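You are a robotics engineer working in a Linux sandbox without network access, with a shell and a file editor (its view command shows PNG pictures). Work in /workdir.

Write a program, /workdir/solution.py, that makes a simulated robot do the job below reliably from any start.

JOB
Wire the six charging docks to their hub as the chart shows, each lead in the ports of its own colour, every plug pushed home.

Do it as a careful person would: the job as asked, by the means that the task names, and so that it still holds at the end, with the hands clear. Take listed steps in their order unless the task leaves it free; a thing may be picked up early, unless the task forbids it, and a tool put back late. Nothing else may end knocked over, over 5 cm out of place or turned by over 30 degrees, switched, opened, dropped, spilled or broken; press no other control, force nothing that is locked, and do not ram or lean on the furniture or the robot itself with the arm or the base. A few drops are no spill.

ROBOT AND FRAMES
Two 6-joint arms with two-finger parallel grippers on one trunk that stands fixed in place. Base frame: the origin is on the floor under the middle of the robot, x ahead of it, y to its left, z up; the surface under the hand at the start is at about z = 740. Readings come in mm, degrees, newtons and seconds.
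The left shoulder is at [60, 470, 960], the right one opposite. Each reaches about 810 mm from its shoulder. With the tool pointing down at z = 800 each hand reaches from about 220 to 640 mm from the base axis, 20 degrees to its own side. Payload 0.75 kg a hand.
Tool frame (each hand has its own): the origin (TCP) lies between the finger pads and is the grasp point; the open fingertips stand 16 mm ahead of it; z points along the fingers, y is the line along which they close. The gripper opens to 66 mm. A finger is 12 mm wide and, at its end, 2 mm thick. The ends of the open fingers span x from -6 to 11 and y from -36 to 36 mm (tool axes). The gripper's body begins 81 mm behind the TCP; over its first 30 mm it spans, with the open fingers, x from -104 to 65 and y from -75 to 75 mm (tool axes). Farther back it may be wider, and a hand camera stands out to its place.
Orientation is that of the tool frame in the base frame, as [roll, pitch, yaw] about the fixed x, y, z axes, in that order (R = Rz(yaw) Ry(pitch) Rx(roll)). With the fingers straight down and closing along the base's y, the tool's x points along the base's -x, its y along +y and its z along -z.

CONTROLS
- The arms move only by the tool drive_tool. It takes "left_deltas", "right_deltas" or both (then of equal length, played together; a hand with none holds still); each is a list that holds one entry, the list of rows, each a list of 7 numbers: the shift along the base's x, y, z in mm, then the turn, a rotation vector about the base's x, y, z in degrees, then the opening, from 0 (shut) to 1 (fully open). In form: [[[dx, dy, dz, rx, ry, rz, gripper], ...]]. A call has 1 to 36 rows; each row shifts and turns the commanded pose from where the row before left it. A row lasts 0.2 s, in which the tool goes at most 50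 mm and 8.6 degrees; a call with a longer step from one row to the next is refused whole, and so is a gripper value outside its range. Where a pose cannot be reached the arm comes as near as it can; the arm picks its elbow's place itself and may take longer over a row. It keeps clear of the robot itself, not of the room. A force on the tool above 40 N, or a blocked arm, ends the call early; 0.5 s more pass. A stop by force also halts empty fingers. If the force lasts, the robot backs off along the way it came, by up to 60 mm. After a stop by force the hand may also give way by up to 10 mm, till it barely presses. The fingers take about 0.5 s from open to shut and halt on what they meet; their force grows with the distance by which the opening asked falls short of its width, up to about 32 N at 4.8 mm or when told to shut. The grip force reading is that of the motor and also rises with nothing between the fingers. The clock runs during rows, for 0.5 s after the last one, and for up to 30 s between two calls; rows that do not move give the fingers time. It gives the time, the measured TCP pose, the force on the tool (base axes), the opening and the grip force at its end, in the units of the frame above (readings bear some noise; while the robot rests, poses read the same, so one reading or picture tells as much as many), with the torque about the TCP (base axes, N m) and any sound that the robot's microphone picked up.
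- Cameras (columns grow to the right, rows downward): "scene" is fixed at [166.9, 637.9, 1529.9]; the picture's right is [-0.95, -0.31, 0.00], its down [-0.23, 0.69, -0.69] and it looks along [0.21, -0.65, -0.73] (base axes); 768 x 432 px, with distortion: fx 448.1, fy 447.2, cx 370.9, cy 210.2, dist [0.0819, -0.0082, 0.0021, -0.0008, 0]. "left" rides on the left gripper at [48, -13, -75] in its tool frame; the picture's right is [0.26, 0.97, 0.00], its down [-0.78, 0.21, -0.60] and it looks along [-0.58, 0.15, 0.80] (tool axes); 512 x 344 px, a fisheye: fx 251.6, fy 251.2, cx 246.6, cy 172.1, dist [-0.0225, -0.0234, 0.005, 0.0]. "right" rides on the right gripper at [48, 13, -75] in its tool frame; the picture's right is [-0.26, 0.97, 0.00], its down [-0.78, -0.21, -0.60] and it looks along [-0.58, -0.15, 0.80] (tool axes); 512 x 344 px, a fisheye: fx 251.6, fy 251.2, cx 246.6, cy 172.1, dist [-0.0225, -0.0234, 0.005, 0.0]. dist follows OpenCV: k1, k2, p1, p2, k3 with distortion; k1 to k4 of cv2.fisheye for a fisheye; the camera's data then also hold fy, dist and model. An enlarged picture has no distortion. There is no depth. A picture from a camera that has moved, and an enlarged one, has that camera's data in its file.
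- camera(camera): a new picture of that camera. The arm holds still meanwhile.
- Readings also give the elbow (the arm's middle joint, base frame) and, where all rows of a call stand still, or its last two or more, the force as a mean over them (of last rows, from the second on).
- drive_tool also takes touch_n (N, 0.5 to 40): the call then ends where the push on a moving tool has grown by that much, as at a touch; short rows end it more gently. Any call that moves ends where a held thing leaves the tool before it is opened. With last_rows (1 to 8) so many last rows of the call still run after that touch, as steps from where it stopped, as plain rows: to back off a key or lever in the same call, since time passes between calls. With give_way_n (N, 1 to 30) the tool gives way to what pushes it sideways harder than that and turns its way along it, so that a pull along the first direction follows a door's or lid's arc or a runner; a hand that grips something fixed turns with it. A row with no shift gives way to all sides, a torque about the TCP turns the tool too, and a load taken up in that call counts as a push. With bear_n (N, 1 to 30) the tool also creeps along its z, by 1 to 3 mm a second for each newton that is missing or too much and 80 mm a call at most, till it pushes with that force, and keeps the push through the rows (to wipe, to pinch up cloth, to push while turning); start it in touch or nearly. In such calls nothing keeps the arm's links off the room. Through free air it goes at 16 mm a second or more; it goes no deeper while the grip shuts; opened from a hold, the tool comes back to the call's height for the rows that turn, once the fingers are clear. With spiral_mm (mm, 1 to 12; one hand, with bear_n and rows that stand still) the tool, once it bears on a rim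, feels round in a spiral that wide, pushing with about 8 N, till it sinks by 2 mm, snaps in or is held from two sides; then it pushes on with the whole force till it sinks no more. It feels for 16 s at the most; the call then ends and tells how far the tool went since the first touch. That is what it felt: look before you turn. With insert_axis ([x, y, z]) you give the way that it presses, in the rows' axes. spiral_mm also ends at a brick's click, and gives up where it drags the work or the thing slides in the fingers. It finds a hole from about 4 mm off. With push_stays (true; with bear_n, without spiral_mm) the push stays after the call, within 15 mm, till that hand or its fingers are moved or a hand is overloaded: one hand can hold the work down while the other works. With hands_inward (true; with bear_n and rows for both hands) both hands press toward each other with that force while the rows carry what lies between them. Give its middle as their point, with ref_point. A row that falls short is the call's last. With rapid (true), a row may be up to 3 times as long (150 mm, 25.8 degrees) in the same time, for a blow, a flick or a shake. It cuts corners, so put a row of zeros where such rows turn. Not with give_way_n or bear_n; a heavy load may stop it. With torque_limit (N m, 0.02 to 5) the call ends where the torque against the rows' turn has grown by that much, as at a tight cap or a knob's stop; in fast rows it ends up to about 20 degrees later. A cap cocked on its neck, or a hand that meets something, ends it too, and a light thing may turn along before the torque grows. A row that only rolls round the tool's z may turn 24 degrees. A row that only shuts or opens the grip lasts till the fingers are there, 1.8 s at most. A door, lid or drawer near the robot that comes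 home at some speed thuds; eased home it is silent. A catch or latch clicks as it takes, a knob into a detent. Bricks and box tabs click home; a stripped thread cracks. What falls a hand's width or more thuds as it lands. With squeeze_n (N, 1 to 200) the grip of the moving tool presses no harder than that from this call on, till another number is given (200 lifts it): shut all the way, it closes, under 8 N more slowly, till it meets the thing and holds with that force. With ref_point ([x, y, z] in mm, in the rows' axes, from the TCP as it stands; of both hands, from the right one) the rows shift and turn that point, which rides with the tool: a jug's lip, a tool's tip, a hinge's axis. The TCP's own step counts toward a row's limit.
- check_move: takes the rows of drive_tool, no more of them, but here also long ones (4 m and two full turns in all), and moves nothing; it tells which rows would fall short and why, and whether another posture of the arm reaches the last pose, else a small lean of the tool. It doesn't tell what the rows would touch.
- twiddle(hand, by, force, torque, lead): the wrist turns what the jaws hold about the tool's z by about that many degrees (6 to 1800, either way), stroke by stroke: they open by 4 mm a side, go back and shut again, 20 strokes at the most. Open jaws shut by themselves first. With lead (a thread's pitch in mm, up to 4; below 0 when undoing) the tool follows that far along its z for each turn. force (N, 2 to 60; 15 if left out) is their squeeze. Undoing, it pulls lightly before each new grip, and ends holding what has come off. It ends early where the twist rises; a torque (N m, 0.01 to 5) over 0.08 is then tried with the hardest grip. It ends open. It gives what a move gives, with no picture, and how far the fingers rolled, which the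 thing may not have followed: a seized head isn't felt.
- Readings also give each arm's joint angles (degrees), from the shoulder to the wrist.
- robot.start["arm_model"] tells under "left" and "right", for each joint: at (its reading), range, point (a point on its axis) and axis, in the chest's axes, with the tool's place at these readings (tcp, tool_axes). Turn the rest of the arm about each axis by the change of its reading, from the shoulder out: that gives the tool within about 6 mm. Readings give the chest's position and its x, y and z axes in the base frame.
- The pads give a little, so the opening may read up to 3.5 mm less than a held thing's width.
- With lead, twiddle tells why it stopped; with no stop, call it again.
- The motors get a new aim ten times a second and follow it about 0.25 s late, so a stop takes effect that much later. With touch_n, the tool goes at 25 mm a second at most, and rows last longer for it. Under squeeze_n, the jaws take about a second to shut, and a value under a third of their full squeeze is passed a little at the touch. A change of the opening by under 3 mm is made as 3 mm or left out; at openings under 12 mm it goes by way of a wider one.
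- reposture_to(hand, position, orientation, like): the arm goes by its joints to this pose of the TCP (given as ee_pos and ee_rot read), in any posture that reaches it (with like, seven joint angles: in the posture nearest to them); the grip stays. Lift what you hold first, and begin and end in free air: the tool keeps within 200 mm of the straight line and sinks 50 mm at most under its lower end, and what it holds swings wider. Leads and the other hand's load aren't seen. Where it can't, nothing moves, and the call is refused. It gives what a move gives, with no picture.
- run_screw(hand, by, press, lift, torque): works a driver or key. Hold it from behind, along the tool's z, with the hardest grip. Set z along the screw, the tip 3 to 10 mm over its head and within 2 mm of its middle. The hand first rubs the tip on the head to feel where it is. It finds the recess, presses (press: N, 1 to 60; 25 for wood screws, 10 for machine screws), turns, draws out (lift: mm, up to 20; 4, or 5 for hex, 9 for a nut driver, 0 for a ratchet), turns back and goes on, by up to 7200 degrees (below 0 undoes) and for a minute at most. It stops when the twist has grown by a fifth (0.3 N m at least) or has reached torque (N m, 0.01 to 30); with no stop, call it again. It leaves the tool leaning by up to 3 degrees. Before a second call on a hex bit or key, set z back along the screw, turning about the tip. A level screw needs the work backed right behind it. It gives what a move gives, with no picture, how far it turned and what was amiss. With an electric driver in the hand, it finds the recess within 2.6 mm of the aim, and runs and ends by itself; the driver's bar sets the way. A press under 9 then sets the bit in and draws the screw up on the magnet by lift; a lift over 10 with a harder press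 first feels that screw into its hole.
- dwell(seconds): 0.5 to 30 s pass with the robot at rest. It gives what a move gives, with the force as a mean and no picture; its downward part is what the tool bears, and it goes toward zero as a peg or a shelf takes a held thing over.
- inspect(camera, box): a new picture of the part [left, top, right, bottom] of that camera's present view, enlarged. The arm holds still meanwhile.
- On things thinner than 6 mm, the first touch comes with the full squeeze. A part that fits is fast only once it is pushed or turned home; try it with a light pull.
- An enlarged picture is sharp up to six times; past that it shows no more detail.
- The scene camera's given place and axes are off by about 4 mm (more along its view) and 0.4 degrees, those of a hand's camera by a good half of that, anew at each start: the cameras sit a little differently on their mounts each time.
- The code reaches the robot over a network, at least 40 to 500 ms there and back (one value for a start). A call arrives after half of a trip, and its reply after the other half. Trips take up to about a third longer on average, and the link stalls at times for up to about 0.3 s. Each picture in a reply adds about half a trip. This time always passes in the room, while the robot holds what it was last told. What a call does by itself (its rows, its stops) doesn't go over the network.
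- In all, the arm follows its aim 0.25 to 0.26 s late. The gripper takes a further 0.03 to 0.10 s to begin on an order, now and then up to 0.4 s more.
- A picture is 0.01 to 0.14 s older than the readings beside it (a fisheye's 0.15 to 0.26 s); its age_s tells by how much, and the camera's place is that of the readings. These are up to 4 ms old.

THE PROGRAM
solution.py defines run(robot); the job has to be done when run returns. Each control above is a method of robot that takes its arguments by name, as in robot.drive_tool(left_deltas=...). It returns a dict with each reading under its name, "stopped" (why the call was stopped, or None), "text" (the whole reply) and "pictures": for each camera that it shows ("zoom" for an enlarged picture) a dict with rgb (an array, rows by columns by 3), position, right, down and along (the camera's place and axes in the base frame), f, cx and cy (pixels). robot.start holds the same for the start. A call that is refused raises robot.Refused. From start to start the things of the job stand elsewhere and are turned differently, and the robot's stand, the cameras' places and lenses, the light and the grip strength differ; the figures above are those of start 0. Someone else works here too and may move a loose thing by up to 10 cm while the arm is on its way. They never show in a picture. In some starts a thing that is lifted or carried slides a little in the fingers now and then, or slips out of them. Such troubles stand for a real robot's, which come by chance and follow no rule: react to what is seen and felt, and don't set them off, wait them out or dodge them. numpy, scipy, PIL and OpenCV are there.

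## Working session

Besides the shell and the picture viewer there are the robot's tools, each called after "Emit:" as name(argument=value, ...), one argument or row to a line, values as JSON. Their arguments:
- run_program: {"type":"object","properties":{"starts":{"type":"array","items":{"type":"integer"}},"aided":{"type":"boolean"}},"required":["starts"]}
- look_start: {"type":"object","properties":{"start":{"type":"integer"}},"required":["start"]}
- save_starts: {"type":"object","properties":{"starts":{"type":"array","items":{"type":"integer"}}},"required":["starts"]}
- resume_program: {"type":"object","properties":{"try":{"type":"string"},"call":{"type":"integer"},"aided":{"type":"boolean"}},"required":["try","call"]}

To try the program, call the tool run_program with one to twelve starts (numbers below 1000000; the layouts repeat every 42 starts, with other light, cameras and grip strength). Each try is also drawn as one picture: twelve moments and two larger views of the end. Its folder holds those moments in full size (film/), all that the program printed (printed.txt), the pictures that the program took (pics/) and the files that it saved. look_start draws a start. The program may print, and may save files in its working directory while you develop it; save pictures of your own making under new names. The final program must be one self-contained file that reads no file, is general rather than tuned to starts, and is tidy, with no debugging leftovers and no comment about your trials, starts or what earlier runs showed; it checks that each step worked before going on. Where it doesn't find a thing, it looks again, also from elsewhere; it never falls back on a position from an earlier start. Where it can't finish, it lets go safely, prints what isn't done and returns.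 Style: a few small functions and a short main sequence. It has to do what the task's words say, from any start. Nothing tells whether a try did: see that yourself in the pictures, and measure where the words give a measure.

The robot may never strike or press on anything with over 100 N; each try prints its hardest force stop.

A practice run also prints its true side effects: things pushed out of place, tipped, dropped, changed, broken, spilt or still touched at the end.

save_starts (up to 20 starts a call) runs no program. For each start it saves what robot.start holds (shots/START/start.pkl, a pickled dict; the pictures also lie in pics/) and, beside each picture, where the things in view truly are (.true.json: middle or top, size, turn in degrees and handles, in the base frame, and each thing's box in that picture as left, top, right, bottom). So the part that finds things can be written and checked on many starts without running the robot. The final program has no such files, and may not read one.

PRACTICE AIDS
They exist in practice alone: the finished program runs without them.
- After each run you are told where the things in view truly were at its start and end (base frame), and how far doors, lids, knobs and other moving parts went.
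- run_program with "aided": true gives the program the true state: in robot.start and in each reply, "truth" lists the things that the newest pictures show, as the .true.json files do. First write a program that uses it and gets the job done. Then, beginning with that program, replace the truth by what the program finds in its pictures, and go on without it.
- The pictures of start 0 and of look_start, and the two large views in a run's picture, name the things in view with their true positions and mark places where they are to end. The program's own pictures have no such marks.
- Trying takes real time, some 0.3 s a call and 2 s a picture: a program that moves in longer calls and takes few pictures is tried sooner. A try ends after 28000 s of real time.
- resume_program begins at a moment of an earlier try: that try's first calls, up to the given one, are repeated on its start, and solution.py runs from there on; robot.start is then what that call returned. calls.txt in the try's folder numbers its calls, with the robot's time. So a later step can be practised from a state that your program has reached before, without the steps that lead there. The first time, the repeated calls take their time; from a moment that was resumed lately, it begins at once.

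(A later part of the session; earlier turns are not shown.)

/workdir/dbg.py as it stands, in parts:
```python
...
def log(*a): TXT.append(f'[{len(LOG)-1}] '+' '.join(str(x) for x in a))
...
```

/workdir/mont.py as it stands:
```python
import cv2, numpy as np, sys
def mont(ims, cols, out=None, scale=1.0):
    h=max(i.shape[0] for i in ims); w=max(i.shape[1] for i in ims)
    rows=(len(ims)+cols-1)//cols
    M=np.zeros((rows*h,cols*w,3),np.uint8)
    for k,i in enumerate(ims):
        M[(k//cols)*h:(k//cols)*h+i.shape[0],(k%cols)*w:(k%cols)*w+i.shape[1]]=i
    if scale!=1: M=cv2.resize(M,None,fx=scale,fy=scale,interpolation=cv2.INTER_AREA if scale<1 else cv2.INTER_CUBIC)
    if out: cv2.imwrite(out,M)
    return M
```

```bash
cd /workdir && cat parts/50_work.py
```

```text
# ---------------------------------------------------------------- taking a plug and laying it down

HOVER = 55.0
NEAR_STAND = 240.0
TILTS = (25, 30, 20, 35, 40, 45)
ROLLS = {"flat": (0,), "round": (0, -15, 15, -22, 22)}  # about the port's axis, to keep the wrist bent
HOLDS = (-1, -5, -9, 3, -20, 8, -33)  # places along a plug to take it by; with the first four it can be plugged in


class Grip(NamedTuple):
    """How the hand stands to a lying plug: three angles, the place along it, and the fingertips' height."""
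    tilt: float
    lean: float = 0
    twist: float = 0
    along: float = HOLDS[0]
    rise: float = 0

    def tool(self, opening=28.0):
        """The tool's pose in the plug's frame."""
        R = euler("ZX", [self.twist, self.lean]) @ hand((0, 0, 0), 0, self.tilt)[:3, :3]
        tips = np.r_[finger(opening, 1)[0], finger(opening, -1)[0]] - [0, 0, 12]
        return pose([self.along, 0, self.rise - PLUG_HEIGHT / 2 - (tips @ R[2]).min()], R) @ pose([0, 0, -12])


def raised(T, height=HOVER):
    return shifted(T, [0, 0, height])


def levelled(plug):
    """The frame in which a plug is gripped: level, and half a plug's height above the table."""
    return pose([*plug[:2, 3], TABLE + PLUG_HEIGHT / 2], turn([0, 0, np.degrees(np.arctan2(plug[1, 0], plug[0, 0]))]))


def roll_of(plug):
    """How far a plug is rolled off its broad side."""
    return (np.degrees(np.arctan2(plug[2, 1], plug[2, 2])) + 90) % 180 - 90


def seated(port, roll):
    return port @ SEAT @ pose(rotation=turn([roll, 0, 0]))


def way_in(bench, key, roll, tool):
    """Tool poses for plugging in: beside the port's axis, on it, home, and lifted off."""
    port = bench.ports[key]
    aside = 32 * np.sign(bench.ports.get(mate_of(key), bench.hub)[1, 3] - port[1, 3])
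    return [seated(port @ pose(shift), roll) @ tool for shift in ([-55, aside, 18], [-38, 0, 0], [0, 0, 0], [-10, 0, 55])]


def entries(bench, key):
    """Arms, tilts and rolls with which a plug can be put into its port, even if it sits askew; the best first."""
    def rolls(arm, tilt):
        for roll in ROLLS[key[1]]:
            poses, askew = [way_in(bench, key, roll, Grip(t).tool()) for t in (tilt, tilt - 3.5)]
            if bench.posture(arm, poses, 20, 13) is not None and bench.posture(arm, askew[1:3], 0, 5) is not None:
                yield roll

    found = [(arm, tilt, next(rolls(arm, tilt), None)) for tilt in TILTS for arm in bench.arms]
    found = [entry for entry in found if entry[2] is not None]
    if not found:
        raise Lost("no hand reaches its port")
    return found


def reach_down(bench, arm, goal, plugs=()):
    """The posture above a tool pose on the table, or None if the arm can't get down there."""
    return bench.posture(arm, [raised(goal), goal], 30, plugs=plugs)


def choose_hold(key, plug, view, tries):
    """The place along a plug with the least beside it, and a height that keeps the fingertips off what is there."""
    sides = np.outer([1, -1], PLUG_WIDTH[key[1]] / 2 + np.arange(-2, 8))
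    crowded = np.array([clutter(view, other_leads(view, key[0]), plug, x + np.arange(-9, 10), sides)
                        + clutter(view, view.mask(key[0]), plug, x + np.arange(-9, 10), sides[:, 6:]) / 2 for x in HOLDS])
    worth = 0.006 * np.arange(len(HOLDS)) ** 2 + 0.1 * np.array([tries.count(x) for x in HOLDS])
    best = np.argmin(crowded + worth)
    log("crowded", crowded, HOLDS[best])  # DBG
    return HOLDS[best], 3.5 * (crowded[best] > 0.04 and abs(HOLDS[best]) < NOSE)


def choose_grip(bench, key, plug, view, tries):
    """Arm, posture and grip to take a plug with, and the roll to plug it in at (None if the grip won't do for that).

    Each earlier try at this place leads to another choice.
    """
    level, roll = levelled(plug), roll_of(plug) * (key[1] == "flat")
    along, rise = choose_hold(key, level, view, tries)
    usual = np.clip((roll + 45) % 90 - 45, -24, 24) * 0.8 * (abs(roll) > 6)
    direct = entries(bench, key) if abs(roll) < 45 and along in HOLDS[:4] else []
    options = [(arm, Grip(tilt, usual + lean, 0, along, rise), turned) for steep in (False, True)
               for leans in ((0,), (6, -6), (12, -12), (17, -17))
               for arm, tilt, turned in direct if (tilt > direct[0][1] + 6) == steep for lean in leans]
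    others = [Grip(tilt, lean, twist + back, along, rise) for tilt in (20, 10, 0, 32) for back in (0, 180)
              for lean in (0, 8, -8, 15, -15, 22, -22) for twist in (0, 15, -15, 30, -30)]
    others.sort(key=lambda g: abs(g.tilt - 20) / 4 + abs(g.lean) + abs((g.twist + 90) % 180 - 90) * 0.7 + g.twist / 60)
    options += [(arm, grip, None) for grip in others for arm in bench.arms]
    fits = ((arm, reach_down(bench, arm, level @ grip.tool(), bench.home), grip, turned) for arm, grip, turned in options)
    return next(islice((choice for choice in fits if choice[1] is not None), len(tries), None), None)


def pick(arm, key, plug, grip):
    """Take a plug off the table from above it; gives its expected pose in the hand camera's frame."""
    side, depth = np.median(arm.pad_sides or [0]), np.median(arm.pad_depths or [0])
    opening = PLUG_WIDTH[key[1]] + (10 if arm.pad_sides else 18) + 12 * abs(np.sin(np.radians(grip.twist)))
    tool, arm.opening = grip.tool(opening) @ pose([0, -side, 0]), 50
    arm.move(raised(levelled(plug) @ tool, 32))
    TAG[0] = "hover"  # DBG
    view = arm.look(plug[:3, 3], 75)
    match, seen = refit_lying(view, *key, plug, 12)
    log("hover", round(match, 2), step_between(plug, seen))  # DBG
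    if match < 0.45 or seen[:3, 0] @ plug[:3, 0] < 0.96:
        raise Setback("it doesn't lie as it was seen")
    above = (seen[2, 3] - TABLE - PLUG_HEIGHT / 2) / 2
    seen[:3, 3] = at_height(view, seen[:3, 3], seen[2, 3] - above)
    goal, arm.opening = raised(levelled(seen) @ tool, above), opening
    arm.move(raised(goal, 15), speed=4)
    arm.move(raised(goal, depth - (0 if grip.rise else 1.5 if arm.pad_depths else 4)), speed=5, free=False)
    show(arm, goal, "down")  # DBG
    if abs(grip.lean) < 10 and not grip.rise:
        arm.pad_depths.append(min(arm.tool()[2, 3] - goal[2, 3], depth + 3))
    arm.grip(0)
    show(arm, goal, "shut")  # DBG
    held = inv(arm.tool()) @ raised(seen, depth)
    if not holds(arm) or arm.get("grip_width") > PLUG_WIDTH[key[1]] + (1 if grip.rise else 4.5):
        arm.grip(opening)
        raise Setback("the fingers missed it or caught something else")
    arm.move(shifted(goal, [0, 0, 12] - 15 * levelled(plug)[:3, 0]), raised(goal), speed=10)
    return inv(arm.mount) @ pose([held[0, 3], side, held[2, 3]], inv(Grip(grip.tilt).tool())[:3, :3])


def holds(arm):
    return arm.opening == 0 and arm.get("grip_width") > 0.9


def lay_down(bench, arm, key, grip, tip=False):
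    """Lay the held plug on a bare spot from which it can be plugged in; with tip, so that it falls flat."""
    port, direct, view = bench.ports[key], entries(bench, key)[:3], bench.overview
    bare = 1 - other_leads(view, key[0]) - np.float32(0.1) * (view.hsv[..., 2] < 0.08)
    anchor = bench.ports[mate_of(key)] if mate_of(key) in bench.home else None

    def cost(place):
        crowded = 1 - clutter(view, bare, place, np.arange(-30, 27, 3), np.arange(-22, 23, 3))
        taut = 0 if anchor is None else max(norm(place[:3, 3] - anchor[:3, 3]) - 300, 0)
        return norm(place[:3, 3] - port[:3, 3]) + 2000 * crowded + 40 * abs(place[1, 0]) + 10 * taut

    places = [port @ pose([ahead, aside, PLUG_HEIGHT / 2 - PORT_HEIGHT], turn([0, 0, yaw]))
              for yaw in (0, 45, -45, 90, -90) for ahead in range(-85, -215, -30) for aside in range(-180, 181, 30)]
    places = sorted((place for place in places if place[0, 3] > NEAR_STAND + 30), key=cost)
    tools = [grip._replace(lean=lean, twist=180 * (grip.twist > 90)).tool(18) for lean in ((40, -40) if tip else (0,))]
    for strict in (True, False):
        for place in places:
            if strict and all(reach_down(bench, a, place @ Grip(t).tool(), bench.home) is None for a, t, _ in direct):
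                continue
            for tool in tools:
                q = reach_down(bench, arm, place @ tool, bench.home)
                if q is not None:
                    log("lay down", carry(inv(port), place[:3, 3]), rpy(place), strict, tip)  # DBG
                    bench.travel(arm, q)
                    bench.last_seen[key] = place[:3, 3]
                    return release(arm, place @ tool)
    raise Setback("there is no place to lay it down")


def release(arm, goal):
    """Lower the hand to the goal, let go and rise again."""
    arm.move(raised(goal, np.median(arm.pad_depths or [0]) + 2), speed=8, free=False)
    arm.grip(30)
    arm.move(raised(goal), speed=10)


def rake(bench, key, plug):
    """With the fingertips, draw a plug that can't be taken where it lies toward the middle of the free table."""
    (x, y, _), way = plug[:3, 3], np.sign((STAND_EDGE + bench.hub[0, 3]) / 2 - plug[0, 3])
    for beyond in (20, 16, 12, 8, 4, 0, -4):
        corner = [x - way * beyond, y, TABLE + 4 + 0.4 * max(12 - beyond, 0)]
        start = hand(corner, 0, -32 * way) @ pose([6 * way, 0, -16])
        end = shifted(start, [way * (60 + beyond), 0, 0])
        for arm in sorted(bench.arms, key=lambda arm: -arm.sign * y):
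            q = bench.posture(arm, [raised(end), raised(start, 25), start, end], 14, 0, bench.home)
            if q is not None:
                log("RAKE", key, arm.side, beyond, plug[:3, 3])  # DBG
                bench.travel(arm, q)
                bench.last_seen[key], arm.opening = plug[:3, 3] + [70 * way, 0, 0], 14
                arm.move(raised(start, 25), speed=10)
                arm.move(start, speed=5, free=False)
                show(arm, start, "rake")  # DBG
                return arm.move(end, raised(end), speed=7, free=False)
    raise Setback("no hand can get at it where it lies")


# ---------------------------------------------------------------- plugging in

OFFSETS = ((0, 0), (0, 0), (0, 1.3), (0, -1.3), (1, 0), (-1, 0))  # mm aside and up, from try to try
PUSHES = ((0, 0), (8, 0), (6, 0), (5, 0), (4, 0), (2, 1.5), (2, -1.5), (2, 1), (2, -1))  # N more, and mm up
FLUSH = 0.8


def between_fingers(view, T, points, owner):
    """The parts of a held plug's outline that the fingers neither hide nor shade."""
    return free_outline(view, T, points, owner) & ~((abs(points[:, 1]) > 4) & (abs(points[:, 0]) < 12))


def measure_held(arm, key, expected):
    """Pose of the held plug in the hand camera's frame."""
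    if not holds(arm):
        raise Setback("it is not in the fingers")
    flat, wider = key[1] == "flat", arm.get("grip_width") - PLUG_WIDTH[key[1]] + 1.1
    TAG[0] = "held"  # DBG
    view, shapes = arm.look(carry(arm.tool() @ arm.mount @ expected, [-3, 0, 0]), 60), plug_shapes(*key)
    roll, results = 45 * (wider > 2.5 and not flat), []
    for pitch in (0, -10, 10, -22, 22):
        start, guess = [expected @ pose(rotation=euler("YX", [p, roll])) for p in (pitch, 0)]
        shifts = grid(1, 6, 2 if arm.pad_sides else 6, 3) @ turn([roll, 0, 0])
        T, match = fit(view, shapes, guess, [3, 3, 3, 2 if flat else 10, 8, 1 + roll / 8], seen=between_fingers,
                       start=search(view, shapes, start, shifts, 1.2)[1])
        results.append((match.mean(), T))
        if match.mean() > 0.85:
            break
    match, T = max(results, key=lambda r: r[0])
    log("held", np.array([m for m, _ in results]), step_between(np.eye(4), inv(expected) @ T), arm.get("grip_width"))  # DBG
    LOG[-1].update(H=T, H0=expected, key=key)  # DBG
    if match < 0.45 or not -1.8 < wider < (1.8 if flat else 5.5):
        raise Setback("it doesn't sit well in the fingers")
    arm.pad_sides.append((arm.mount @ T)[1, 3])
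    return T if flat else nudged(T, [0, 0, 0, turn_of(inv(T) @ expected)[0], 0, 0])


def measure_port(view, key, port, seen=None):
    """Pose of a port that is expected about here (None if it doesn't show), and whether its hole shows."""
    shapes = port_shapes(*key)
    _, T = search(view, shapes, inv(view.pose) @ port, grid(1, 6, 7, 5), 1.2)
    T, match = fit(view, shapes, T, [4, 4, 4, 0.6, 0.6, 0.6], seen=seen)
    log("port", step_between(port, view.pose @ T)[:3], match)  # DBG
    LOG[-1].update(T=T, key=key)  # DBG
    return pose((view.pose @ T)[:3, 3], port[:3, :3]) if np.sort(match)[1:].mean() > 0.35 else None, match[2] > 0.4


def push(bench, arm, key, port, seat):
    """Push the held plug along the port's axis, harder and harder and at last with a wiggle; True once it is in."""
    axis, up = port[:3, 0], port[:3, 2]

    def depth():
        return (arm.tool()[:3, 3] - seat[:3, 3]) @ axis

    def bear(force, lift=0):
        goal = shifted(seat, axis * np.clip(depth() + 2, -7, 1) + up * lift)
        q = arm.solve(goal, arm.joints())
        way = np.sign(q - arm.solve(shifted(goal, -5 * axis - 4 * lift * up), q))
        step = step_between(arm.aim, arm.command(q + arm.strain(q, port[:3, 3], force * axis), way))
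        went = arm.send([stepped(arm.aim, step * min(k / 3, 1)) for k in range(1, 6)])
        log("  push", force, lift, step_between(seat, arm.tool())[:3], arm.get("ft_force"), notes(arm.reading) or "")  # DBG
        return went

    bench.pushed.append(key)
    force, snapped = 0, False
    for more, lift in PUSHES:
        force += more * (norm(arm.get("ft_force")) < 32)
        went = bear(force, lift)
        snapped = "snap" in arm.reading["text"]
        if snapped or not went:
            break
    if snapped:
        bench.latched.add(key)
    if snapped and went:
        bear(min(force, 21))
    arm.move(arm.tool(), free=False)
    return snapped or depth() > -4.5


def let_go(arm, key, port):
    arm.grip(PLUG_WIDTH[key[1]] + 8)
    arm.move(shifted(arm.tool(), port[:3, :3] @ [-10, 0, HOVER]), speed=8)


def insert(bench, arm, key, expected, roll):
    """Put the held plug into its port and let go of it; a miss is drawn back and tried a little aside."""
    port, half = bench.ports[key], PLUG_WIDTH[key[1]] / 2

    def past_fingers(view, T, points, owner):
        _, y, z = (points @ turn([roll, 0, 0])).T
        return (abs(y * arm.sign - 5.5) < half + 5) & (z > -12.5)

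    def way(held):
        poses = way_in(bench, key, roll, inv(arm.mount @ held))
        q = bench.posture(arm, poses, 20, 5)
        if q is None:
            raise Setback("the port is out of reach as the plug sits in the fingers")
        return q, *poses[:2]

    bench.travel(arm, way(expected)[0])
    for dy, dz in OFFSETS:
        held = measure_held(arm, key, expected)
        _, aside, ahead = way(held)
        arm.move(ahead, speed=8)
        TAG[0] = "port"  # DBG
        seen, _ = measure_port(arm.look(carry(port, [0, 0, 3]), 80), key, port, past_fingers)
        if seen is not None:
            seat = seated(seen @ pose([0, dy, dz]), roll) @ inv(arm.mount @ held)
            arm.move(shifted(seat, -24 * port[:3, 0]), speed=5)
            arm.move(shifted(seat, -14 * port[:3, 0]), speed=3)
            log("  from", step_between(seat, arm.tool()))  # DBG
            if push(bench, arm, key, seen, seat):
                return let_go(arm, key, port)
        arm.move(ahead, aside, speed=6)
    raise Setback("it doesn't go in")


def look_at_port(bench, key):
    """Look down on a port; gives its pose and how far its plug stands off or askew (None if the port is empty)."""
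    port, shapes = bench.ports[key], plug_shapes(*key)
    arm, tilt, roll = entries(bench, key)[0]
    bench.visit([way_in(bench, key, roll, Grip(tilt).tool())[3]], [arm])
    TAG[0] = "check"  # DBG
    view = arm.look(carry(port, [-12, 0, 5]), 95)
    seen, empty = measure_port(view, key, port)
    port = port if seen is None else seen
    seat = inv(view.pose) @ seated(port, roll)
    score, plug = search(view, shapes, seat @ pose([-3, 0, 0]), grid(0.5, 5, 1.5, 0), 1.0)
    plug, sure = fit(view, shapes, seat, [5, 1, 0.3, 1 if key[1] == "flat" else 15, 1, 3], seen=free_outline, start=plug)
    log("home?", round(score, 2), step_between(np.eye(4), inv(seat) @ plug), sure)  # DBG
    x, y, _ = (inv(seat) @ plug)[:3, 3]
    return port, None if empty or score < 0.15 else max(-x, 2 * abs(y) - 1.6)


def press_home(bench, key, port, gap):
    """Take hold of a plug that stands off its port, and push it home."""
    arm, tilt, roll = entries(bench, key)[0]
    seat = seated(port, roll) @ Grip(tilt, along=-3).tool() @ pose([0, -np.median(arm.pad_sides or [0]), 0])
    start, arm.opening = shifted(seat, -gap * port[:3, 0]), PLUG_WIDTH[key[1]] + 11
    arm.move(start @ pose([0, 0, -22]), speed=8)
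    arm.move(start, speed=5, free=False)
    arm.grip(0)
    log("PRESS", key, arm.get("grip_width"))  # DBG
    try:
        push(bench, arm, key, port, seat)
    finally:
        let_go(arm, key, port)


# ---------------------------------------------------------------- the job


def fetch(bench, key):
    """Take a loose plug and plug it in, or else bring it to where it can be taken better."""
    plug, view = find_plug(bench, key)
    tries = [along for place, along in bench.tries if norm(place - plug[:3, 3]) < 12]
    awkward = len(tries) % 4 == 3 or (plug[0, 3] < NEAR_STAND and len(tries) < 2)
    choice = None if awkward else choose_grip(bench, key, plug, view, tries)
    bench.tries.append((plug[:3, 3], choice and choice[2].along))
    if choice is None:
        return rake(bench, key, plug)
    arm, q, grip, roll = choice
    log("GRIP", key, arm.side, np.array(grip), roll, arm.reading["t"])  # DBG
    bench.travel(arm, q)
    try:
        held = pick(arm, key, plug, grip)
        if roll is not None:
            insert(bench, arm, key, held, roll)
    finally:
        if holds(arm):
            lay_down(bench, arm, key, grip, key[1] == "flat" and 9 < arm.get("grip_width") < 13)


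def recover(bench):
    """After a setback, set down whatever the working hand still holds, and raise it."""
    arm = bench.at_work
    with suppress(Setback):
        if arm and holds(arm):
            arm.move(raised(arm.tool(), TABLE + 20 - arm.tool()[2, 3]), speed=6, free=False)
    with suppress(Setback):
        if arm and arm.tool()[2, 3] < TABLE + HOVER:
            arm.grip(max(arm.opening, 24))
            arm.move(raised(arm.tool(), TABLE + HOVER + 15 - arm.tool()[2, 3]), speed=10)


def connect(bench, key):
    """Bring one plug home from wherever it is, and see that it is.

    A plug is home if it lies flush, or if it has snapped in and a further push doesn't move it.
    """
    allowed = max(bench.home.pop(key, 0) + 0.6, FLUSH)
    for _ in range(12):
        try:
            port, gap = look_at_port(bench, key) if key in bench.pushed else (None, None)
            if gap is None:
                bench.latched.discard(key)
                allowed = FLUSH
                fetch(bench, key)
            elif gap > (allowed if key in bench.latched else 0.3):
                press_home(bench, key, port, gap)
                allowed = 2.0
            else:
                bench.home[key] = gap
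                return
        except Setback as setback:
            log("SETBACK", setback)  # DBG
            recover(bench)
            if isinstance(setback, Lost):
                return


def nearest_first(bench):
    """The leads' colours, those next to the ports first, so that no cord is drawn over a loose plug."""
    for colour in COLOURS:
        with suppress(Setback):
            find_plug(bench, (colour, "flat"))
    return sorted(COLOURS, key=lambda colour: -bench.last_seen.get((colour, "flat"), [0])[0])


def run(robot):
    bench = Bench(robot)
    try:
        for arm in bench.arms:
            bench.park(arm)
        calibrate(bench)
        find_docks(bench)
        LOG[0].update(hub=bench.hub, ports=bench.ports)  # DBG
        keys = [(colour, kind) for colour in nearest_first(bench) for kind in PLUG_WIDTH if (colour, kind) in bench.ports]
        for _ in range(4):
            pushes = len(bench.pushed)
            for key in keys:
                connect(bench, key)
                log("RESULT", key, key in bench.home)  # DBG
            log("PASS")  # DBG
            if len(bench.pushed) == pushes:
                break
            keys.sort(key=lambda key: (key in bench.home, bench.ports[key][1, 3]))
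        bench.park(bench.at_work)
    except Setback as setback:
        print("Stopped:", setback)
        recover(bench)
    finally:  # DBG
        save()  # DBG
    missing = [f"{colour} {kind}" for colour in COLOURS for kind in PLUG_WIDTH if (colour, kind) not in bench.home]
    print("Not plugged in: " + ", ".join(missing) if missing else "All twelve plugs are home.")
```

```bash
cd /workdir && cat dbg.py t14.py t15.py fake.py vv.py
```

```text
import pickle, time, glob
np.set_printoptions(precision=2,suppress=True,linewidth=200,legacy='1.25')
LOG=[]; TAG=['']; TXT=[]
def log(*a): TXT.append(f'[{len(LOG)-1}] '+' '.join(str(x) for x in a))
def keep(a,v): LOG.append(dict(tag=TAG[0],cam=a.side,pic={k:x for k,x in v.picture.items() if k!='rgb'},pose=v.pose,mount=a.mount,tool=a.tool(),q=a.joints(),w=float(a.get('grip_width')),t=a.reading['t']))
def show(a,G=None,t=''): log(t,a.reading['t'],'' if G is None else step_between(G,a.tool())[:3],'F',a.get('ft_force'),'w',a.get('grip_width'),a.reading['stopped'] or '',notes(a.reading) or '')
def save():
    pickle.dump(LOG,open('log.pkl','wb')); open('log.txt','w').write('\n'.join(TXT)+'\n')
    print({k:sum(k in t for t in TXT) for k in ('GRIP','  from','SETBACK','STOPPED','PRESS','lay down','RAKE','REFUSED','snap')})
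def notes(r): return [x for x in r['text'].split('\n') if not x.startswith(('stops so far','left_','right_','t:','chest','left joints','right joints'))]
def rpy(T): return Rotation.from_matrix(T[:3,:3]).as_euler('xyz',degrees=True)
def load(run):
    run=glob.glob(f'/workdir/runs/{run}')[0]; L=pickle.load(open(run+'/log.pkl','rb'))
    fs=[f for f in sorted(glob.glob(run+'/pics/*.png'),key=lambda f:int(f.split('/')[-1].split('_')[0])) if '/000_' not in f]
    for e,f in zip(L,fs): e['file']=f
    return L
def getview(e):
    v=View(dict(e['pic'],rgb=cv2.imread(e['file'])[...,::-1])); v.pose=e['pose']; return v
import glob,re,sys
from solution import *
from multiprocessing import Pool
def one(run):
    L=load(run); out=[]
    txt=open(f'runs/{run}/log.txt').read()
    def frac(v,colour,T,xs,ys,z=6):
        P=np.dstack([*np.meshgrid(xs,ys),np.full((len(ys),len(xs)),z)])
        return float(sample(other_leads(v,colour),v.pixels(carry(T,P))).mean())
    for k,e in enumerate(L):
        if e['tag']=='held' and 'H' in e:
            v=getview(e); c,kind=e['key']; h=PLUG_WIDTH[kind]/2
            out.append(('held',run,k,c,kind,frac(v,c,e['H'],np.arange(-13,13,.5),np.arange(-h+2,h-1.9,.5)),frac(v,c,e['H'],np.arange(-6,11,.5),np.arange(-h-4,h+4.1,.5))))
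    for m in re.finditer(r'\[(\d+)\] lying (\w+) (\w+) \[([^\]]*)\] \[([^\]]*)\] \[([^\]]*)\]',txt):
        k,c,kind=int(m[1]),m[2],m[3]
        if max(map(float,m[4].split()))<.6: continue
        T=pose(np.array(m[5].split(),float),euler('xyz',np.array(m[6].split(),float))); v=getview(L[k]); h=PLUG_WIDTH[kind]/2
        T=inv(v.pose)@T
        out.append(('lying',run,k,c,kind,frac(v,c,T,np.arange(-13,13,.5),np.arange(-h+2,h-1.9,.5),4),frac(v,c,T,np.arange(-15,25,.5),np.arange(-4,4.1,.5),2)))
    return out
if __name__=='__main__':
    runs=[r.split('/')[1] for p in sys.argv[1:] for r in sorted(glob.glob(f'runs/{p}*'))]
    R=sum(Pool(4).map(one,runs),[])
    for tag in ('held','lying'):
        r=sorted([x for x in R if x[0]==tag],key=lambda x:-max(x[5:])); print(tag,len(r))
        for x in r[:26]: print('  ',x[1:5],np.array(x[5:]).round(3).tolist())
import glob,re,sys,numpy as np
np.set_printoptions(precision=1,suppress=True,linewidth=250)
for f in [r for p in sys.argv[1:] for r in sorted(glob.glob(f'runs/{p}*/log.txt'))]:
    rows={'left':[],'right':[]}; cur=None
    for l in open(f):
        v=lambda i: np.array(re.findall(r'\[([^\]]*)\]',l)[i].split(),float)
        if 'GRIP' in l: side='left' if ' left ' in l else 'right'; g=v(1); cur=[g[4],0,0,0,np.nan]; rows[side].append(cur)
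        elif '] hover' in l: pass
        elif '] down' in l: cur[1]=v(1)[2]; cur[2]=v(2)[2]
        elif '] held' in l and np.isnan(cur[4]): cur[4]=v(2)[2]
    for s,r in rows.items():
        r=np.array([x for x in r if not x[0]])
        print(f[5:16],s[0],'down',r[:,1],'Fz',r[:,2].round(0),'held',r[:,4])
import pickle
from solution import *
class R:
    class Refused(Exception): pass
def bench(x=452,y=-150,yaw=0,start=10):
    r=R(); r.start=pickle.load(open(f'/workdir/shots/{start}/start.pkl','rb')); b=Bench(r); b.hub=pose([x,y,770],turn([0,0,yaw]))
    b.ports.update({(c,'flat'):b.hub@pose([0,v,0]) for c,v in HUB_Y.items()})
    b.ports.update({(c,'round'):b.hub@pose([0,v,0]) for c,v in dict(red=176,yellow=261,blue=346,green=-176,purple=-261,orange=-346).items()})
    return b
import sys
from solution import load
from mont import *
ims=[]
for run,ks in eval(sys.argv[1]).items():
    L=load(run)
    for k in ks:
        im=cv2.imread(L[k]['file']); cv2.putText(im,f"{run[9:]}:{k} {L[k]['tag']}",(3,20),0,.8,(255,255,255),2); ims.append(im)
mont(ims,int(sys.argv[2]),'v/a.png',float(sys.argv[3]) if len(sys.argv)>3 else 1)
```

```bash
cd /workdir && python3 vv.py "{'020_start6':[50,51,52,53,54,55,56,57,66,67,68,69]}" 4 0.7
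```

```text
(no output)
```

View /workdir/v/a.png

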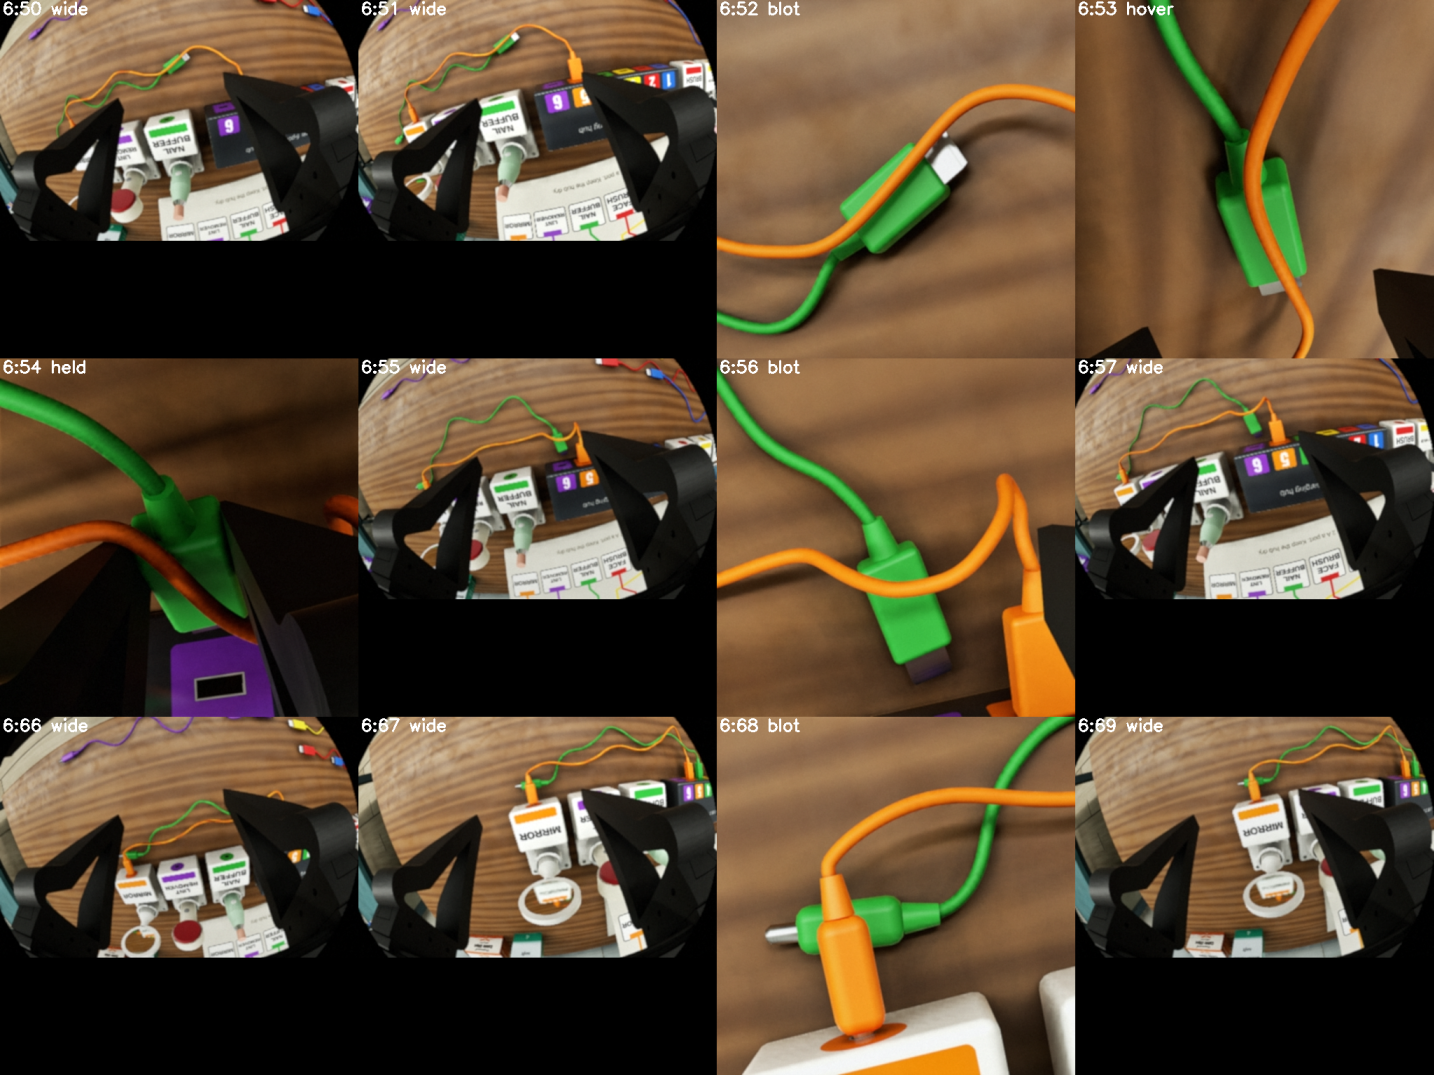

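```bash
cd /workdir && grep -v "push\|swing" runs/020_start6/log.txt | sed -n 1,200p | cut -c1-190 | awk -F'[][]' '$2>=44 && $2<=80' | head -90
```

```text
[45] lying orange round [0.97 0.55] [ 450.49 -398.1   743.82] [  1.02  -0.51 -70.74]
[45] crowded [0.   0.   0.   0.   0.14 0.   0.16] -1
[45] GRIP ('orange', 'round') right [25.  0.  0. -1.  0.] -15 148.4
[46] hover 0.97 [ 0.13 -1.71  0.99  0.5   0.71  0.2 ]
[46] down 160.3 [-0.11 -0.38  3.4 ] F [1.7 1.6 3.5] w 23.0  
[46] shut 161.9 [-0.42 -0.38  3.29] F [1.8 1.2 6.5] w 11.8  
[47] held [0.91] [ 1.13  0.06 -2.8  -0.64  1.12 -0.15] 11.8
[48] port [-0.57 -1.09 -2.32] [1.   0.81 1.  ]
[48]   from [-14.26  -1.09   0.29   0.12  -0.13  -0.08]
[49] port [-0.18 -1.08 -1.67] [0.79 1.   0.  ]
[49] home? 0.6 [ 0.12 -0.11  0.04  0.39 -0.    0.27] [0.6  0.95]
[49] RESULT ('orange', 'round') True
[52] lying green flat [0.67 0.33 0.96 0.6 ] [ 426.82 -196.83  743.59] [ -0.69   2.22 113.16]
[52] crowded [0.   0.   0.01 0.01 0.01 0.03 0.15] -1
[52] GRIP ('green', 'flat') right [25.  0.  0. -1.  0.] 0 197.8
[53] hover 0.49 [ 1.82 -3.27  1.32  0.13 -1.06 -0.99]
[53] down 210.1 [0.99 0.53 3.9 ] F [-3.5 -3.5  5.4] w 26.3  
[53] shut 211.7 [1.81 0.94 3.99] F [-2.1 -1.3  0.7] w 15.7  
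[54] held [0.61 0.61 0.23 0.22 0.13] [ 3.54  0.2   0.45  0.09  2.84 -0.7 ] 16.0
[54] STOPPED right stopped in row 6 (right hand): the force on the tool passed its limit at 40 N (the readings are from after the stop); the commanded pose is now the measured one ['stopped 
[54] lay down [-85.   0. -24.] [0.   0.   0.36] True False
[54] STOPPED right stopped (right hand): the force on the tool passed its limit at 40 N (the readings are from after the stop); the commanded pose is now the measured one ['stopped (right ha
[54] SETBACK the right arm stopped short
[56] lying green flat [0.55 0.33 0.98 0.63] [ 469.26 -135.35  741.67] [ 0.91  2.64 11.85]
[56] crowded [0.17 0.23 0.29 0.14 0.15 0.04 0.  ] -1
[56] SETBACK no hand can get at it where it lies
[58] lying green flat [0.39 0.3  0.98 0.85] [ 468.6  -136.73  741.8 ] [-0.25 -1.55 12.12]
[58] crowded [0.   0.01 0.15 0.   0.28 0.   0.02] -1
[58] GRIP ('green', 'flat') right [20. 22.  0. -1.  0.] None 240.4
[59] hover 0.99 [ 2.19  1.57  3.59 -2.4   1.53 -0.62]
[59] down 253.1 [ 0.62 -0.09  3.79] F [-2.5 -1.7  1.9] w 26.3  
[59] shut 254.6 [1.34 1.24 5.26] F [-2.  -0.7  0.5] w 16.8  
[59] lay down [-85.   0. -24.] [0.   0.   0.36] True False
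[61] lying green flat [0.3  0.28 0.89 0.55] [429.76 -58.67 747.33] [ 3.67 -1.15 25.9 ]
[61] crowded [0.01 0.01 0.01 0.01 0.   0.01 0.06] -1
[61] GRIP ('green', 'flat') right [25.  0.  0. -1.  0.] 0 273.9
[62] hover 0.72 [ 6.57  2.   -0.05  1.99  2.76  2.33]
[62] down 284.0 [-0.48 -0.57  3.35] F [-1.1 -1.5  0.1] w 26.9  
[62] shut 285.5 [ 0.95 -1.05  3.78] F [ 0.6  1.2 -0.5] w 16.2  
[63] held [0.2  0.21 0.6  0.09 0.2 ] [-0.52 -2.09 -2.38  1.14 10.9   0.04] 16.2
[64] port [ 1.49 -0.89  0.6 ] [0.96 0.   0.82]
[64]   from [-15.19  -0.43  -1.95  -0.18   0.26  -0.04]
[65] port [-0.05 -0.36  0.61] [0.8 1.  0. ]
[65] home? 0.47 [ 0.9  -0.14  0.12  0.59  0.3   1.01] [0.5  0.94]
[65] RESULT ('green', 'flat') True
[68] lying green round [0.95 0.2 ] [ 473.9  -394.68  743.53] [  3.03  -0.78 -96.93]
[68] crowded [0.6  0.42 0.21 0.62 0.   0.5  0.06] -20
[68] SETBACK no hand can get at it where it lies
[71] lying green round [0.98 0.45] [ 474.36 -394.34  744.24] [  2.43   2.29 -96.56]
[71] crowded [0.32 0.13 0.02 0.53 0.   0.62 0.06] -9
[71] SETBACK no hand can get at it where it lies
[73] lying green round [0.96 0.36] [ 473.82 -394.54  743.43] [  1.77  -1.17 -96.94]
[73] crowded [0.6  0.44 0.23 0.6  0.   0.47 0.06] -20
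[73] SETBACK no hand can get at it where it lies
[75] lying green round [0.95 0.36] [ 473.91 -394.42  743.49] [  1.96  -0.89 -96.92]
[75] SETBACK no hand can get at it where it lies
[78] lying green round [0.97 0.46] [ 474.33 -394.13  744.5 ] [  3.02   2.44 -96.64]
[78] crowded [0.32 0.13 0.02 0.53 0.   0.62 0.06] -9
[78] SETBACK no hand can get at it where it lies
[80] lying green round [0.97 0.35] [ 473.81 -394.45  743.25] [  1.8   -1.3  -96.85]
[80] crowded [0.61 0.45 0.24 0.61 0.   0.47 0.06] -20
[80] SETBACK no hand can get at it where it lies
```

```bash
cd /workdir && python3 t15.py 020 | cut -c1-220; grep -h "crowded" runs/019*/log.txt runs/020*/log.txt | awk '{print $NF}' | sort | uniq -c; python3 - <<'E'
import glob,re,numpy as np
for f in sorted(glob.glob('runs/019*/log.txt')+glob.glob('runs/020*/log.txt')):
    L=open(f).read().split('\n'); last=None
    for i,l in enumerate(L):
        if 'crowded' in l:
            c=np.array(re.findall(r'\[([^\]]*)\]',l)[1].split(),float)
            if c[:4].min()>0.03 or c[0]>0.1:
                nxt=[x.split('] ',1)[1][:60] for x in L[i+1:i+30] if any(k in x for k in ('GRIP','SETBACK','RESULT','lay down','RAKE'))][:3]
                if 'no hand' in nxt[0]: continue
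                print(f[5:16],l[:70],'|',' | '.join(nxt))
E
```

```text
020_start0/ l down [2.9 3.4 2.5] Fz [8. 5. 1.] held [ 0.2 -2.6 -2.6]
020_start0/ r down [-3.3 -4.8 -0.7  8.7 -2.6 -3.6 -1.7 -3.3 -3.6] Fz [ 1.  3.  8. 18.  1.  0.  8.  1.  3.] held [nan 2.8 4.  2.6 3.1 2.1 4.7 2.6 3.3]
020_start11 l down [3.7 2.  3.1 1.4 3.1 2.4] Fz [ 4.  1.  2.  4.  1. -0.] held [ 2.1 -2.5 -1.1 -1.6 -1.4 -2.6]
020_start11 r down [2.6 1.8 2.1 1.7 2.8 1.4] Fz [12.  1.  1.  1.  2.  1.] held [ 1.8 -2.1 -1.5 -1.8 -0.6 -1.8]
020_start12 l down [2.8 2.9 7.8 3.4 4.4 3.1] Fz [10.  2.  3.  1.  1.  1.] held [ 1.  -1.9  nan -1.7 -1.5 -3.2]
020_start12 r down [2.9 2.4 1.9 1.7 1.9 1.9 1.2 2. ] Fz [ 7.  7.  1. -1.  4.  2.  4.  9.] held [ 1.3 -2.4 -1.8 -1.4 -1.8  nan  0.4 -1.9]
020_start13 l down [2.4 3.7 2.7 3.  2.1 2.4] Fz [10.  1.  0.  5.  7.  0.] held [-0.2  nan -2.4 -2.4  nan -2.3]
020_start13 r down [3.9 2.4 3.6 3.  6.6 3.7 3.  5.3] Fz [ 7. 15.  5.  2.  0.  1. 10. -0.] held [ 0.8 -0.4 -1.1 -2.9 -2.9 -2.7 -3.5 -3.2]
020_start2/ l down [2.3 2.4 2.4 2.8 2.4] Fz [ 7.  5.  2. -0.  4.] held [ nan -1.6  nan -1.7 -2.1]
020_start2/ r down [3.2 5.8 5.  5.5 5.6 4.5 4.5 4.5 4.8 4.2] Fz [ 5.  2.  1.  5.  3.  2. -0.  1.  2.  1.] held [ 0.1  nan -4.2 -3.  -4.9 -5.2 -5.2 -5.5 -2.7 -4.9]
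020_start3/ l down [4.2 3.1 4.1 3.4 2. ] Fz [2. 4. 1. 7. 3.] held [ 1.1 -2.5 -1.5 -2.7 -3.9]
020_start3/ r down [5.7 4.  5.5 3.8 3.7 6.4 4.3] Fz [13.  3. 11.  5.  2.  2.  8.] held [ 2.  -2.8 -0.1 -3.8 -3.2 -2.7 -3.4]
020_start4/ l down [1.7 0.5 1.7 0.3 0.7 0.1] Fz [ 2. -1.  3. -1.  0.  4.] held [ 2.1 -1.1  0.9 -1.6 -0.  -0.8]
020_start4/ r down [0.9 0.4 0.3 2.1 0.8] Fz [ 6.  1.  2. 10.  4.] held [ 0.6 -1.5 -1.1  1.1 -1.3]
020_start5/ l down [-1.5  3.5  1.9  0.6 -0.2] Fz [ 1. 14.  1.  0.  0.] held [ 0.7  0.9  1.5 -0.9 -0.8]
020_start5/ r down [3.3 3.6 3.4 3.1 2.7 3.7 3.5] Fz [11.  1.  0.  8.  4.  2.  6.] held [ 1.3 -1.9 -2.2 -2.5 -2.5 -2.  -2.6]
020_start6/ l down [4.7 1.9 2.3 1.5 1.2] Fz [ 8. -1.  2.  0.  0.] held [ 1.4 -2.9 -1.6 -2.1 -2.4]
020_start6/ r down [3.9 3.4 3.9 3.8 3.4 4.  4.4 3.6] Fz [2. 4. 5. 2. 0. 1. 2. 6.] held [ 0.6 -2.8  0.5  nan -2.4 -2.8 -2.4 -3.4]
020_start7/ l down [1.8 3.1 1.6 1.2] Fz [11.  2.  5.  5.] held [ 1.2  1.5 -1.5 -0.4]
020_start7/ r down [2.2 4.7 3.5 4.5 3.6 2.9] Fz [ 2.  5.  2. 12.  3.  3.] held [ 1.  -1.4 -2.6 -1.6 -3.9 -0.8]
020_start8/ l down [1.2 2.  1.8] Fz [8. 3. 3.] held [ 0.3 -2.5 -2.3]
020_start8/ r down [ 0.4 -0.5 -0.1  0.2  0.3  0.2  1.1  0.3 -0.3] Fz [12. 12.  2.  0.  7.  6.  9.  4.  2.] held [ 1.4  0.3  0.6 -0.1  0.5  0.8  1.3  0.3  0.1]
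020_start9/ l down [3.9 3.6 3.  2.5] Fz [10.  3.  0.  4.] held [ nan  nan  0.1 -1.6]
020_start9/ r down [4.1 3.1 2.9 3.2 2.6 4.3 2.6 2.7] Fz [ 7. -0.  2.  4.  1.  2.  4.  4.] held [ 1.6 -2.8 -2.5 -2.6 -3.  -1.7 -3.1 -2.7]
    283 -1
     26 -20
     15 -5
      9 -9
      2 3
      2 8
019_start0/ [62] crowded [0.11 0.19 0.28 0.05 0.46 0.01 0.38] 3 | GRIP ('green', 'round') right [30.   0.   0.   3.   3.5] 0 2 | SETBACK the fingers missed it or caught something else | GRIP ('green', 'round') right [ 20.   0. 180.   8.   0.] Non
019_start0/ [65] crowded [0.11 0.19 0.28 0.05 0.46 0.01 0.37] 8 | GRIP ('green', 'round') right [ 20.   0. 180.   8.   0.] Non | lay down [-175.    0.  -24.] [ 0.    0.   -0.57] True False | GRIP ('green', 'round') right [25.   0.   0.  -9.   3.5] 0 2
019_start0/ [68] crowded [0.12 0.1  0.08 0.12 0.31 0.09 0.36] -9 | GRIP ('green', 'round') right [25.   0.   0.  -9.   3.5] 0 2
019_start1/ [116] crowded [0.09 0.12 0.16 0.06 0.17 0.01 0.05] -1 | GRIP ('purple', 'flat') right [25.   0.   0.  -1.   3.5] 0 6 | RESULT ('purple', 'flat') True | GRIP ('purple', 'round') right [25.  0.  0. -1.  0.] -15 672
019_start10 [80] crowded [0.05 0.04 0.04 0.05 0.01 0.04 0.  ] -5 | GRIP ('yellow', 'round') left [25.   6.   0.  -5.   3.5] 0 4 | RESULT ('yellow', 'round') True | GRIP ('purple', 'flat') right [25. 12.  0. -1.  0.] 0 469.6
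019_start17 [94] crowded [0.1  0.14 0.17 0.04 0.18 0.03 0.03] 3 | GRIP ('red', 'flat') left [40.  0.  0.  3.  0.] 0 545.6 | lay down [-85.   0. -24.] [ 0.    0.   -0.11] True False | SETBACK the port is out of reach as the plug sits in the fin
019_start18 [73] crowded [0.11 0.07 0.03 0.14 0.   0.18 0.  ] -9 | GRIP ('yellow', 'flat') right [ 25. -17.   0.  -9.   0.] 0 3 | RESULT ('yellow', 'flat') True | GRIP ('yellow', 'round') left [25.  0.  0. -1.  0.] 0 424.7
019_start19 [87] crowded [0.18 0.18 0.17 0.2  0.16 0.22 0.15] -5 | GRIP ('orange', 'flat') right [25.   0.   0.  -5.   3.5] 0 5 | RESULT ('orange', 'flat') True | GRIP ('orange', 'round') right [25.  0.  0. -1.  0.] -15 624
019_start33 [64] crowded [0.04 0.04 0.04 0.04 0.02 0.04 0.06] -1 | GRIP ('red', 'round') left [25.  0.  0. -1.  0.] 0 165.8 | lay down [-85.  30. -24.] [ 0.    0.   -0.68] True False | SETBACK the port is out of reach as the plug sits in the fin
020_start0/ [58] crowded [0.1  0.18 0.27 0.04 0.45 0.01 0.36] -1 | GRIP ('green', 'round') right [25.   0.   0.  -1.   3.5] 0 2 | SETBACK the fingers missed it or caught something else | GRIP ('green', 'round') right [30.  0.  0. -5.  0.] 0 310.5
020_start0/ [68] crowded [0.21 0.2  0.2  0.19 0.19 0.13 0.16] -5 | GRIP ('blue', 'flat') left [20.   0.   0.  -5.   3.5] None 3 | lay down [-85.   0. -24.] [ 0.    0.   -0.63] True False | GRIP ('blue', 'flat') right [35.   2.3  0.  -1.   3.5] 0 409
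020_start0/ [71] crowded [0.09 0.1  0.15 0.11 0.18 0.1  0.07] -1 | GRIP ('blue', 'flat') right [35.   2.3  0.  -1.   3.5] 0 409 | RESULT ('blue', 'flat') True | GRIP ('blue', 'round') left [25.  0.  0. -1.  0.] 0 464.5
020_start12 [66] crowded [0.2  0.27 0.27 0.12 0.08 0.02 0.01] 8 | GRIP ('red', 'flat') left [20.  0.  0.  8.  0.] None 234.4 | lay down [-85. -60. -24.] [ 0.   0.  -0.1] True False | GRIP ('red', 'flat') left [25.  0.  0. -5.  0.] 0 377.2
020_start12 [75] crowded [0.05 0.05 0.04 0.05 0.09 0.04 0.19] -1 | GRIP ('red', 'round') left [25.   0.   0.  -1.   3.5] 0 433. | RESULT ('red', 'round') True | GRIP ('blue', 'flat') left [25.  0.  0. -1.  0.] 0 481.1
020_start13 [75] crowded [0.18 0.14 0.09 0.21 0.   0.21 0.  ] -20 | GRIP ('blue', 'flat') left [ 20.   0.   0. -20.   0.] None 3 | lay down [-115.  -60.  -24.] [ 0.    0.   -0.75] True False | GRIP ('blue', 'flat') left [25.  0.  0. -1.  0.] 0 422.8
020_start2/ [79] crowded [0.08 0.07 0.06 0.08 0.02 0.06 0.14] -5 | GRIP ('red', 'round') left [ 20.   22.  195.   -5.    3.5] N | lay down [-115.   60.  -24.] [ 0.    0.   -0.29] True False | GRIP ('red', 'round') left [25.  0.  0. -1.  0.] 0 504.5
020_start3/ [67] crowded [0.11 0.07 0.   0.19 0.   0.21 0.  ] -9 | GRIP ('orange', 'flat') right [25.  0.  0. -9.  0.] 0 300.4 | RESULT ('orange', 'flat') True | GRIP ('orange', 'round') right [25.  0.  0. -1.  0.] -15 364
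020_start4/ [79] crowded [0.09 0.13 0.17 0.06 0.16 0.01 0.04] -1 | GRIP ('orange', 'flat') right [25.   0.   0.  -1.   3.5] 0 5 | RESULT ('orange', 'flat') True | GRIP ('orange', 'round') right [25.  0.  0. -1.  0.] 0 580.4
020_start7/ [48] crowded [0.25 0.23 0.2  0.26 0.19 0.29 0.19] -9 | GRIP ('green', 'round') right [25.  17.   0.  -9.   3.5] 0 2 | RESULT ('green', 'round') True | GRIP ('orange', 'flat') right [ 25. -17.   0.  -5.   0.] 0 2
020_start8/ [71] crowded [0.22 0.17 0.12 0.23 0.06 0.18 0.19] -9 | GRIP ('green', 'flat') right [25.   0.   0.  -9.   3.5] 0 35 | lay down [-85.   0. -24.] [ 0.    0.   -0.62] True False | SETBACK the right arm stopped short
020_start9/ [58] crowded [0.19 0.18 0.15 0.19 0.04 0.18 0.16] -20 | GRIP ('red', 'round') left [ 20.   0.   0. -20.   0.] None 3 | lay down [-115. -120.  -24.] [  0.     0.   -44.93] True Fal | GRIP ('red', 'round') left [25.  0.  0. -5.  0.] 0 332.0
020_start9/ [101] crowded [0.15 0.17 0.2  0.15 0.2  0.14 0.18] -1 | GRIP ('orange', 'flat') right [25.   0.   0.  -1.   3.5] 0 5 | RESULT ('orange', 'flat') True | GRIP ('orange', 'round') right [25.  0.  0. -1.  0.] -15 560
```

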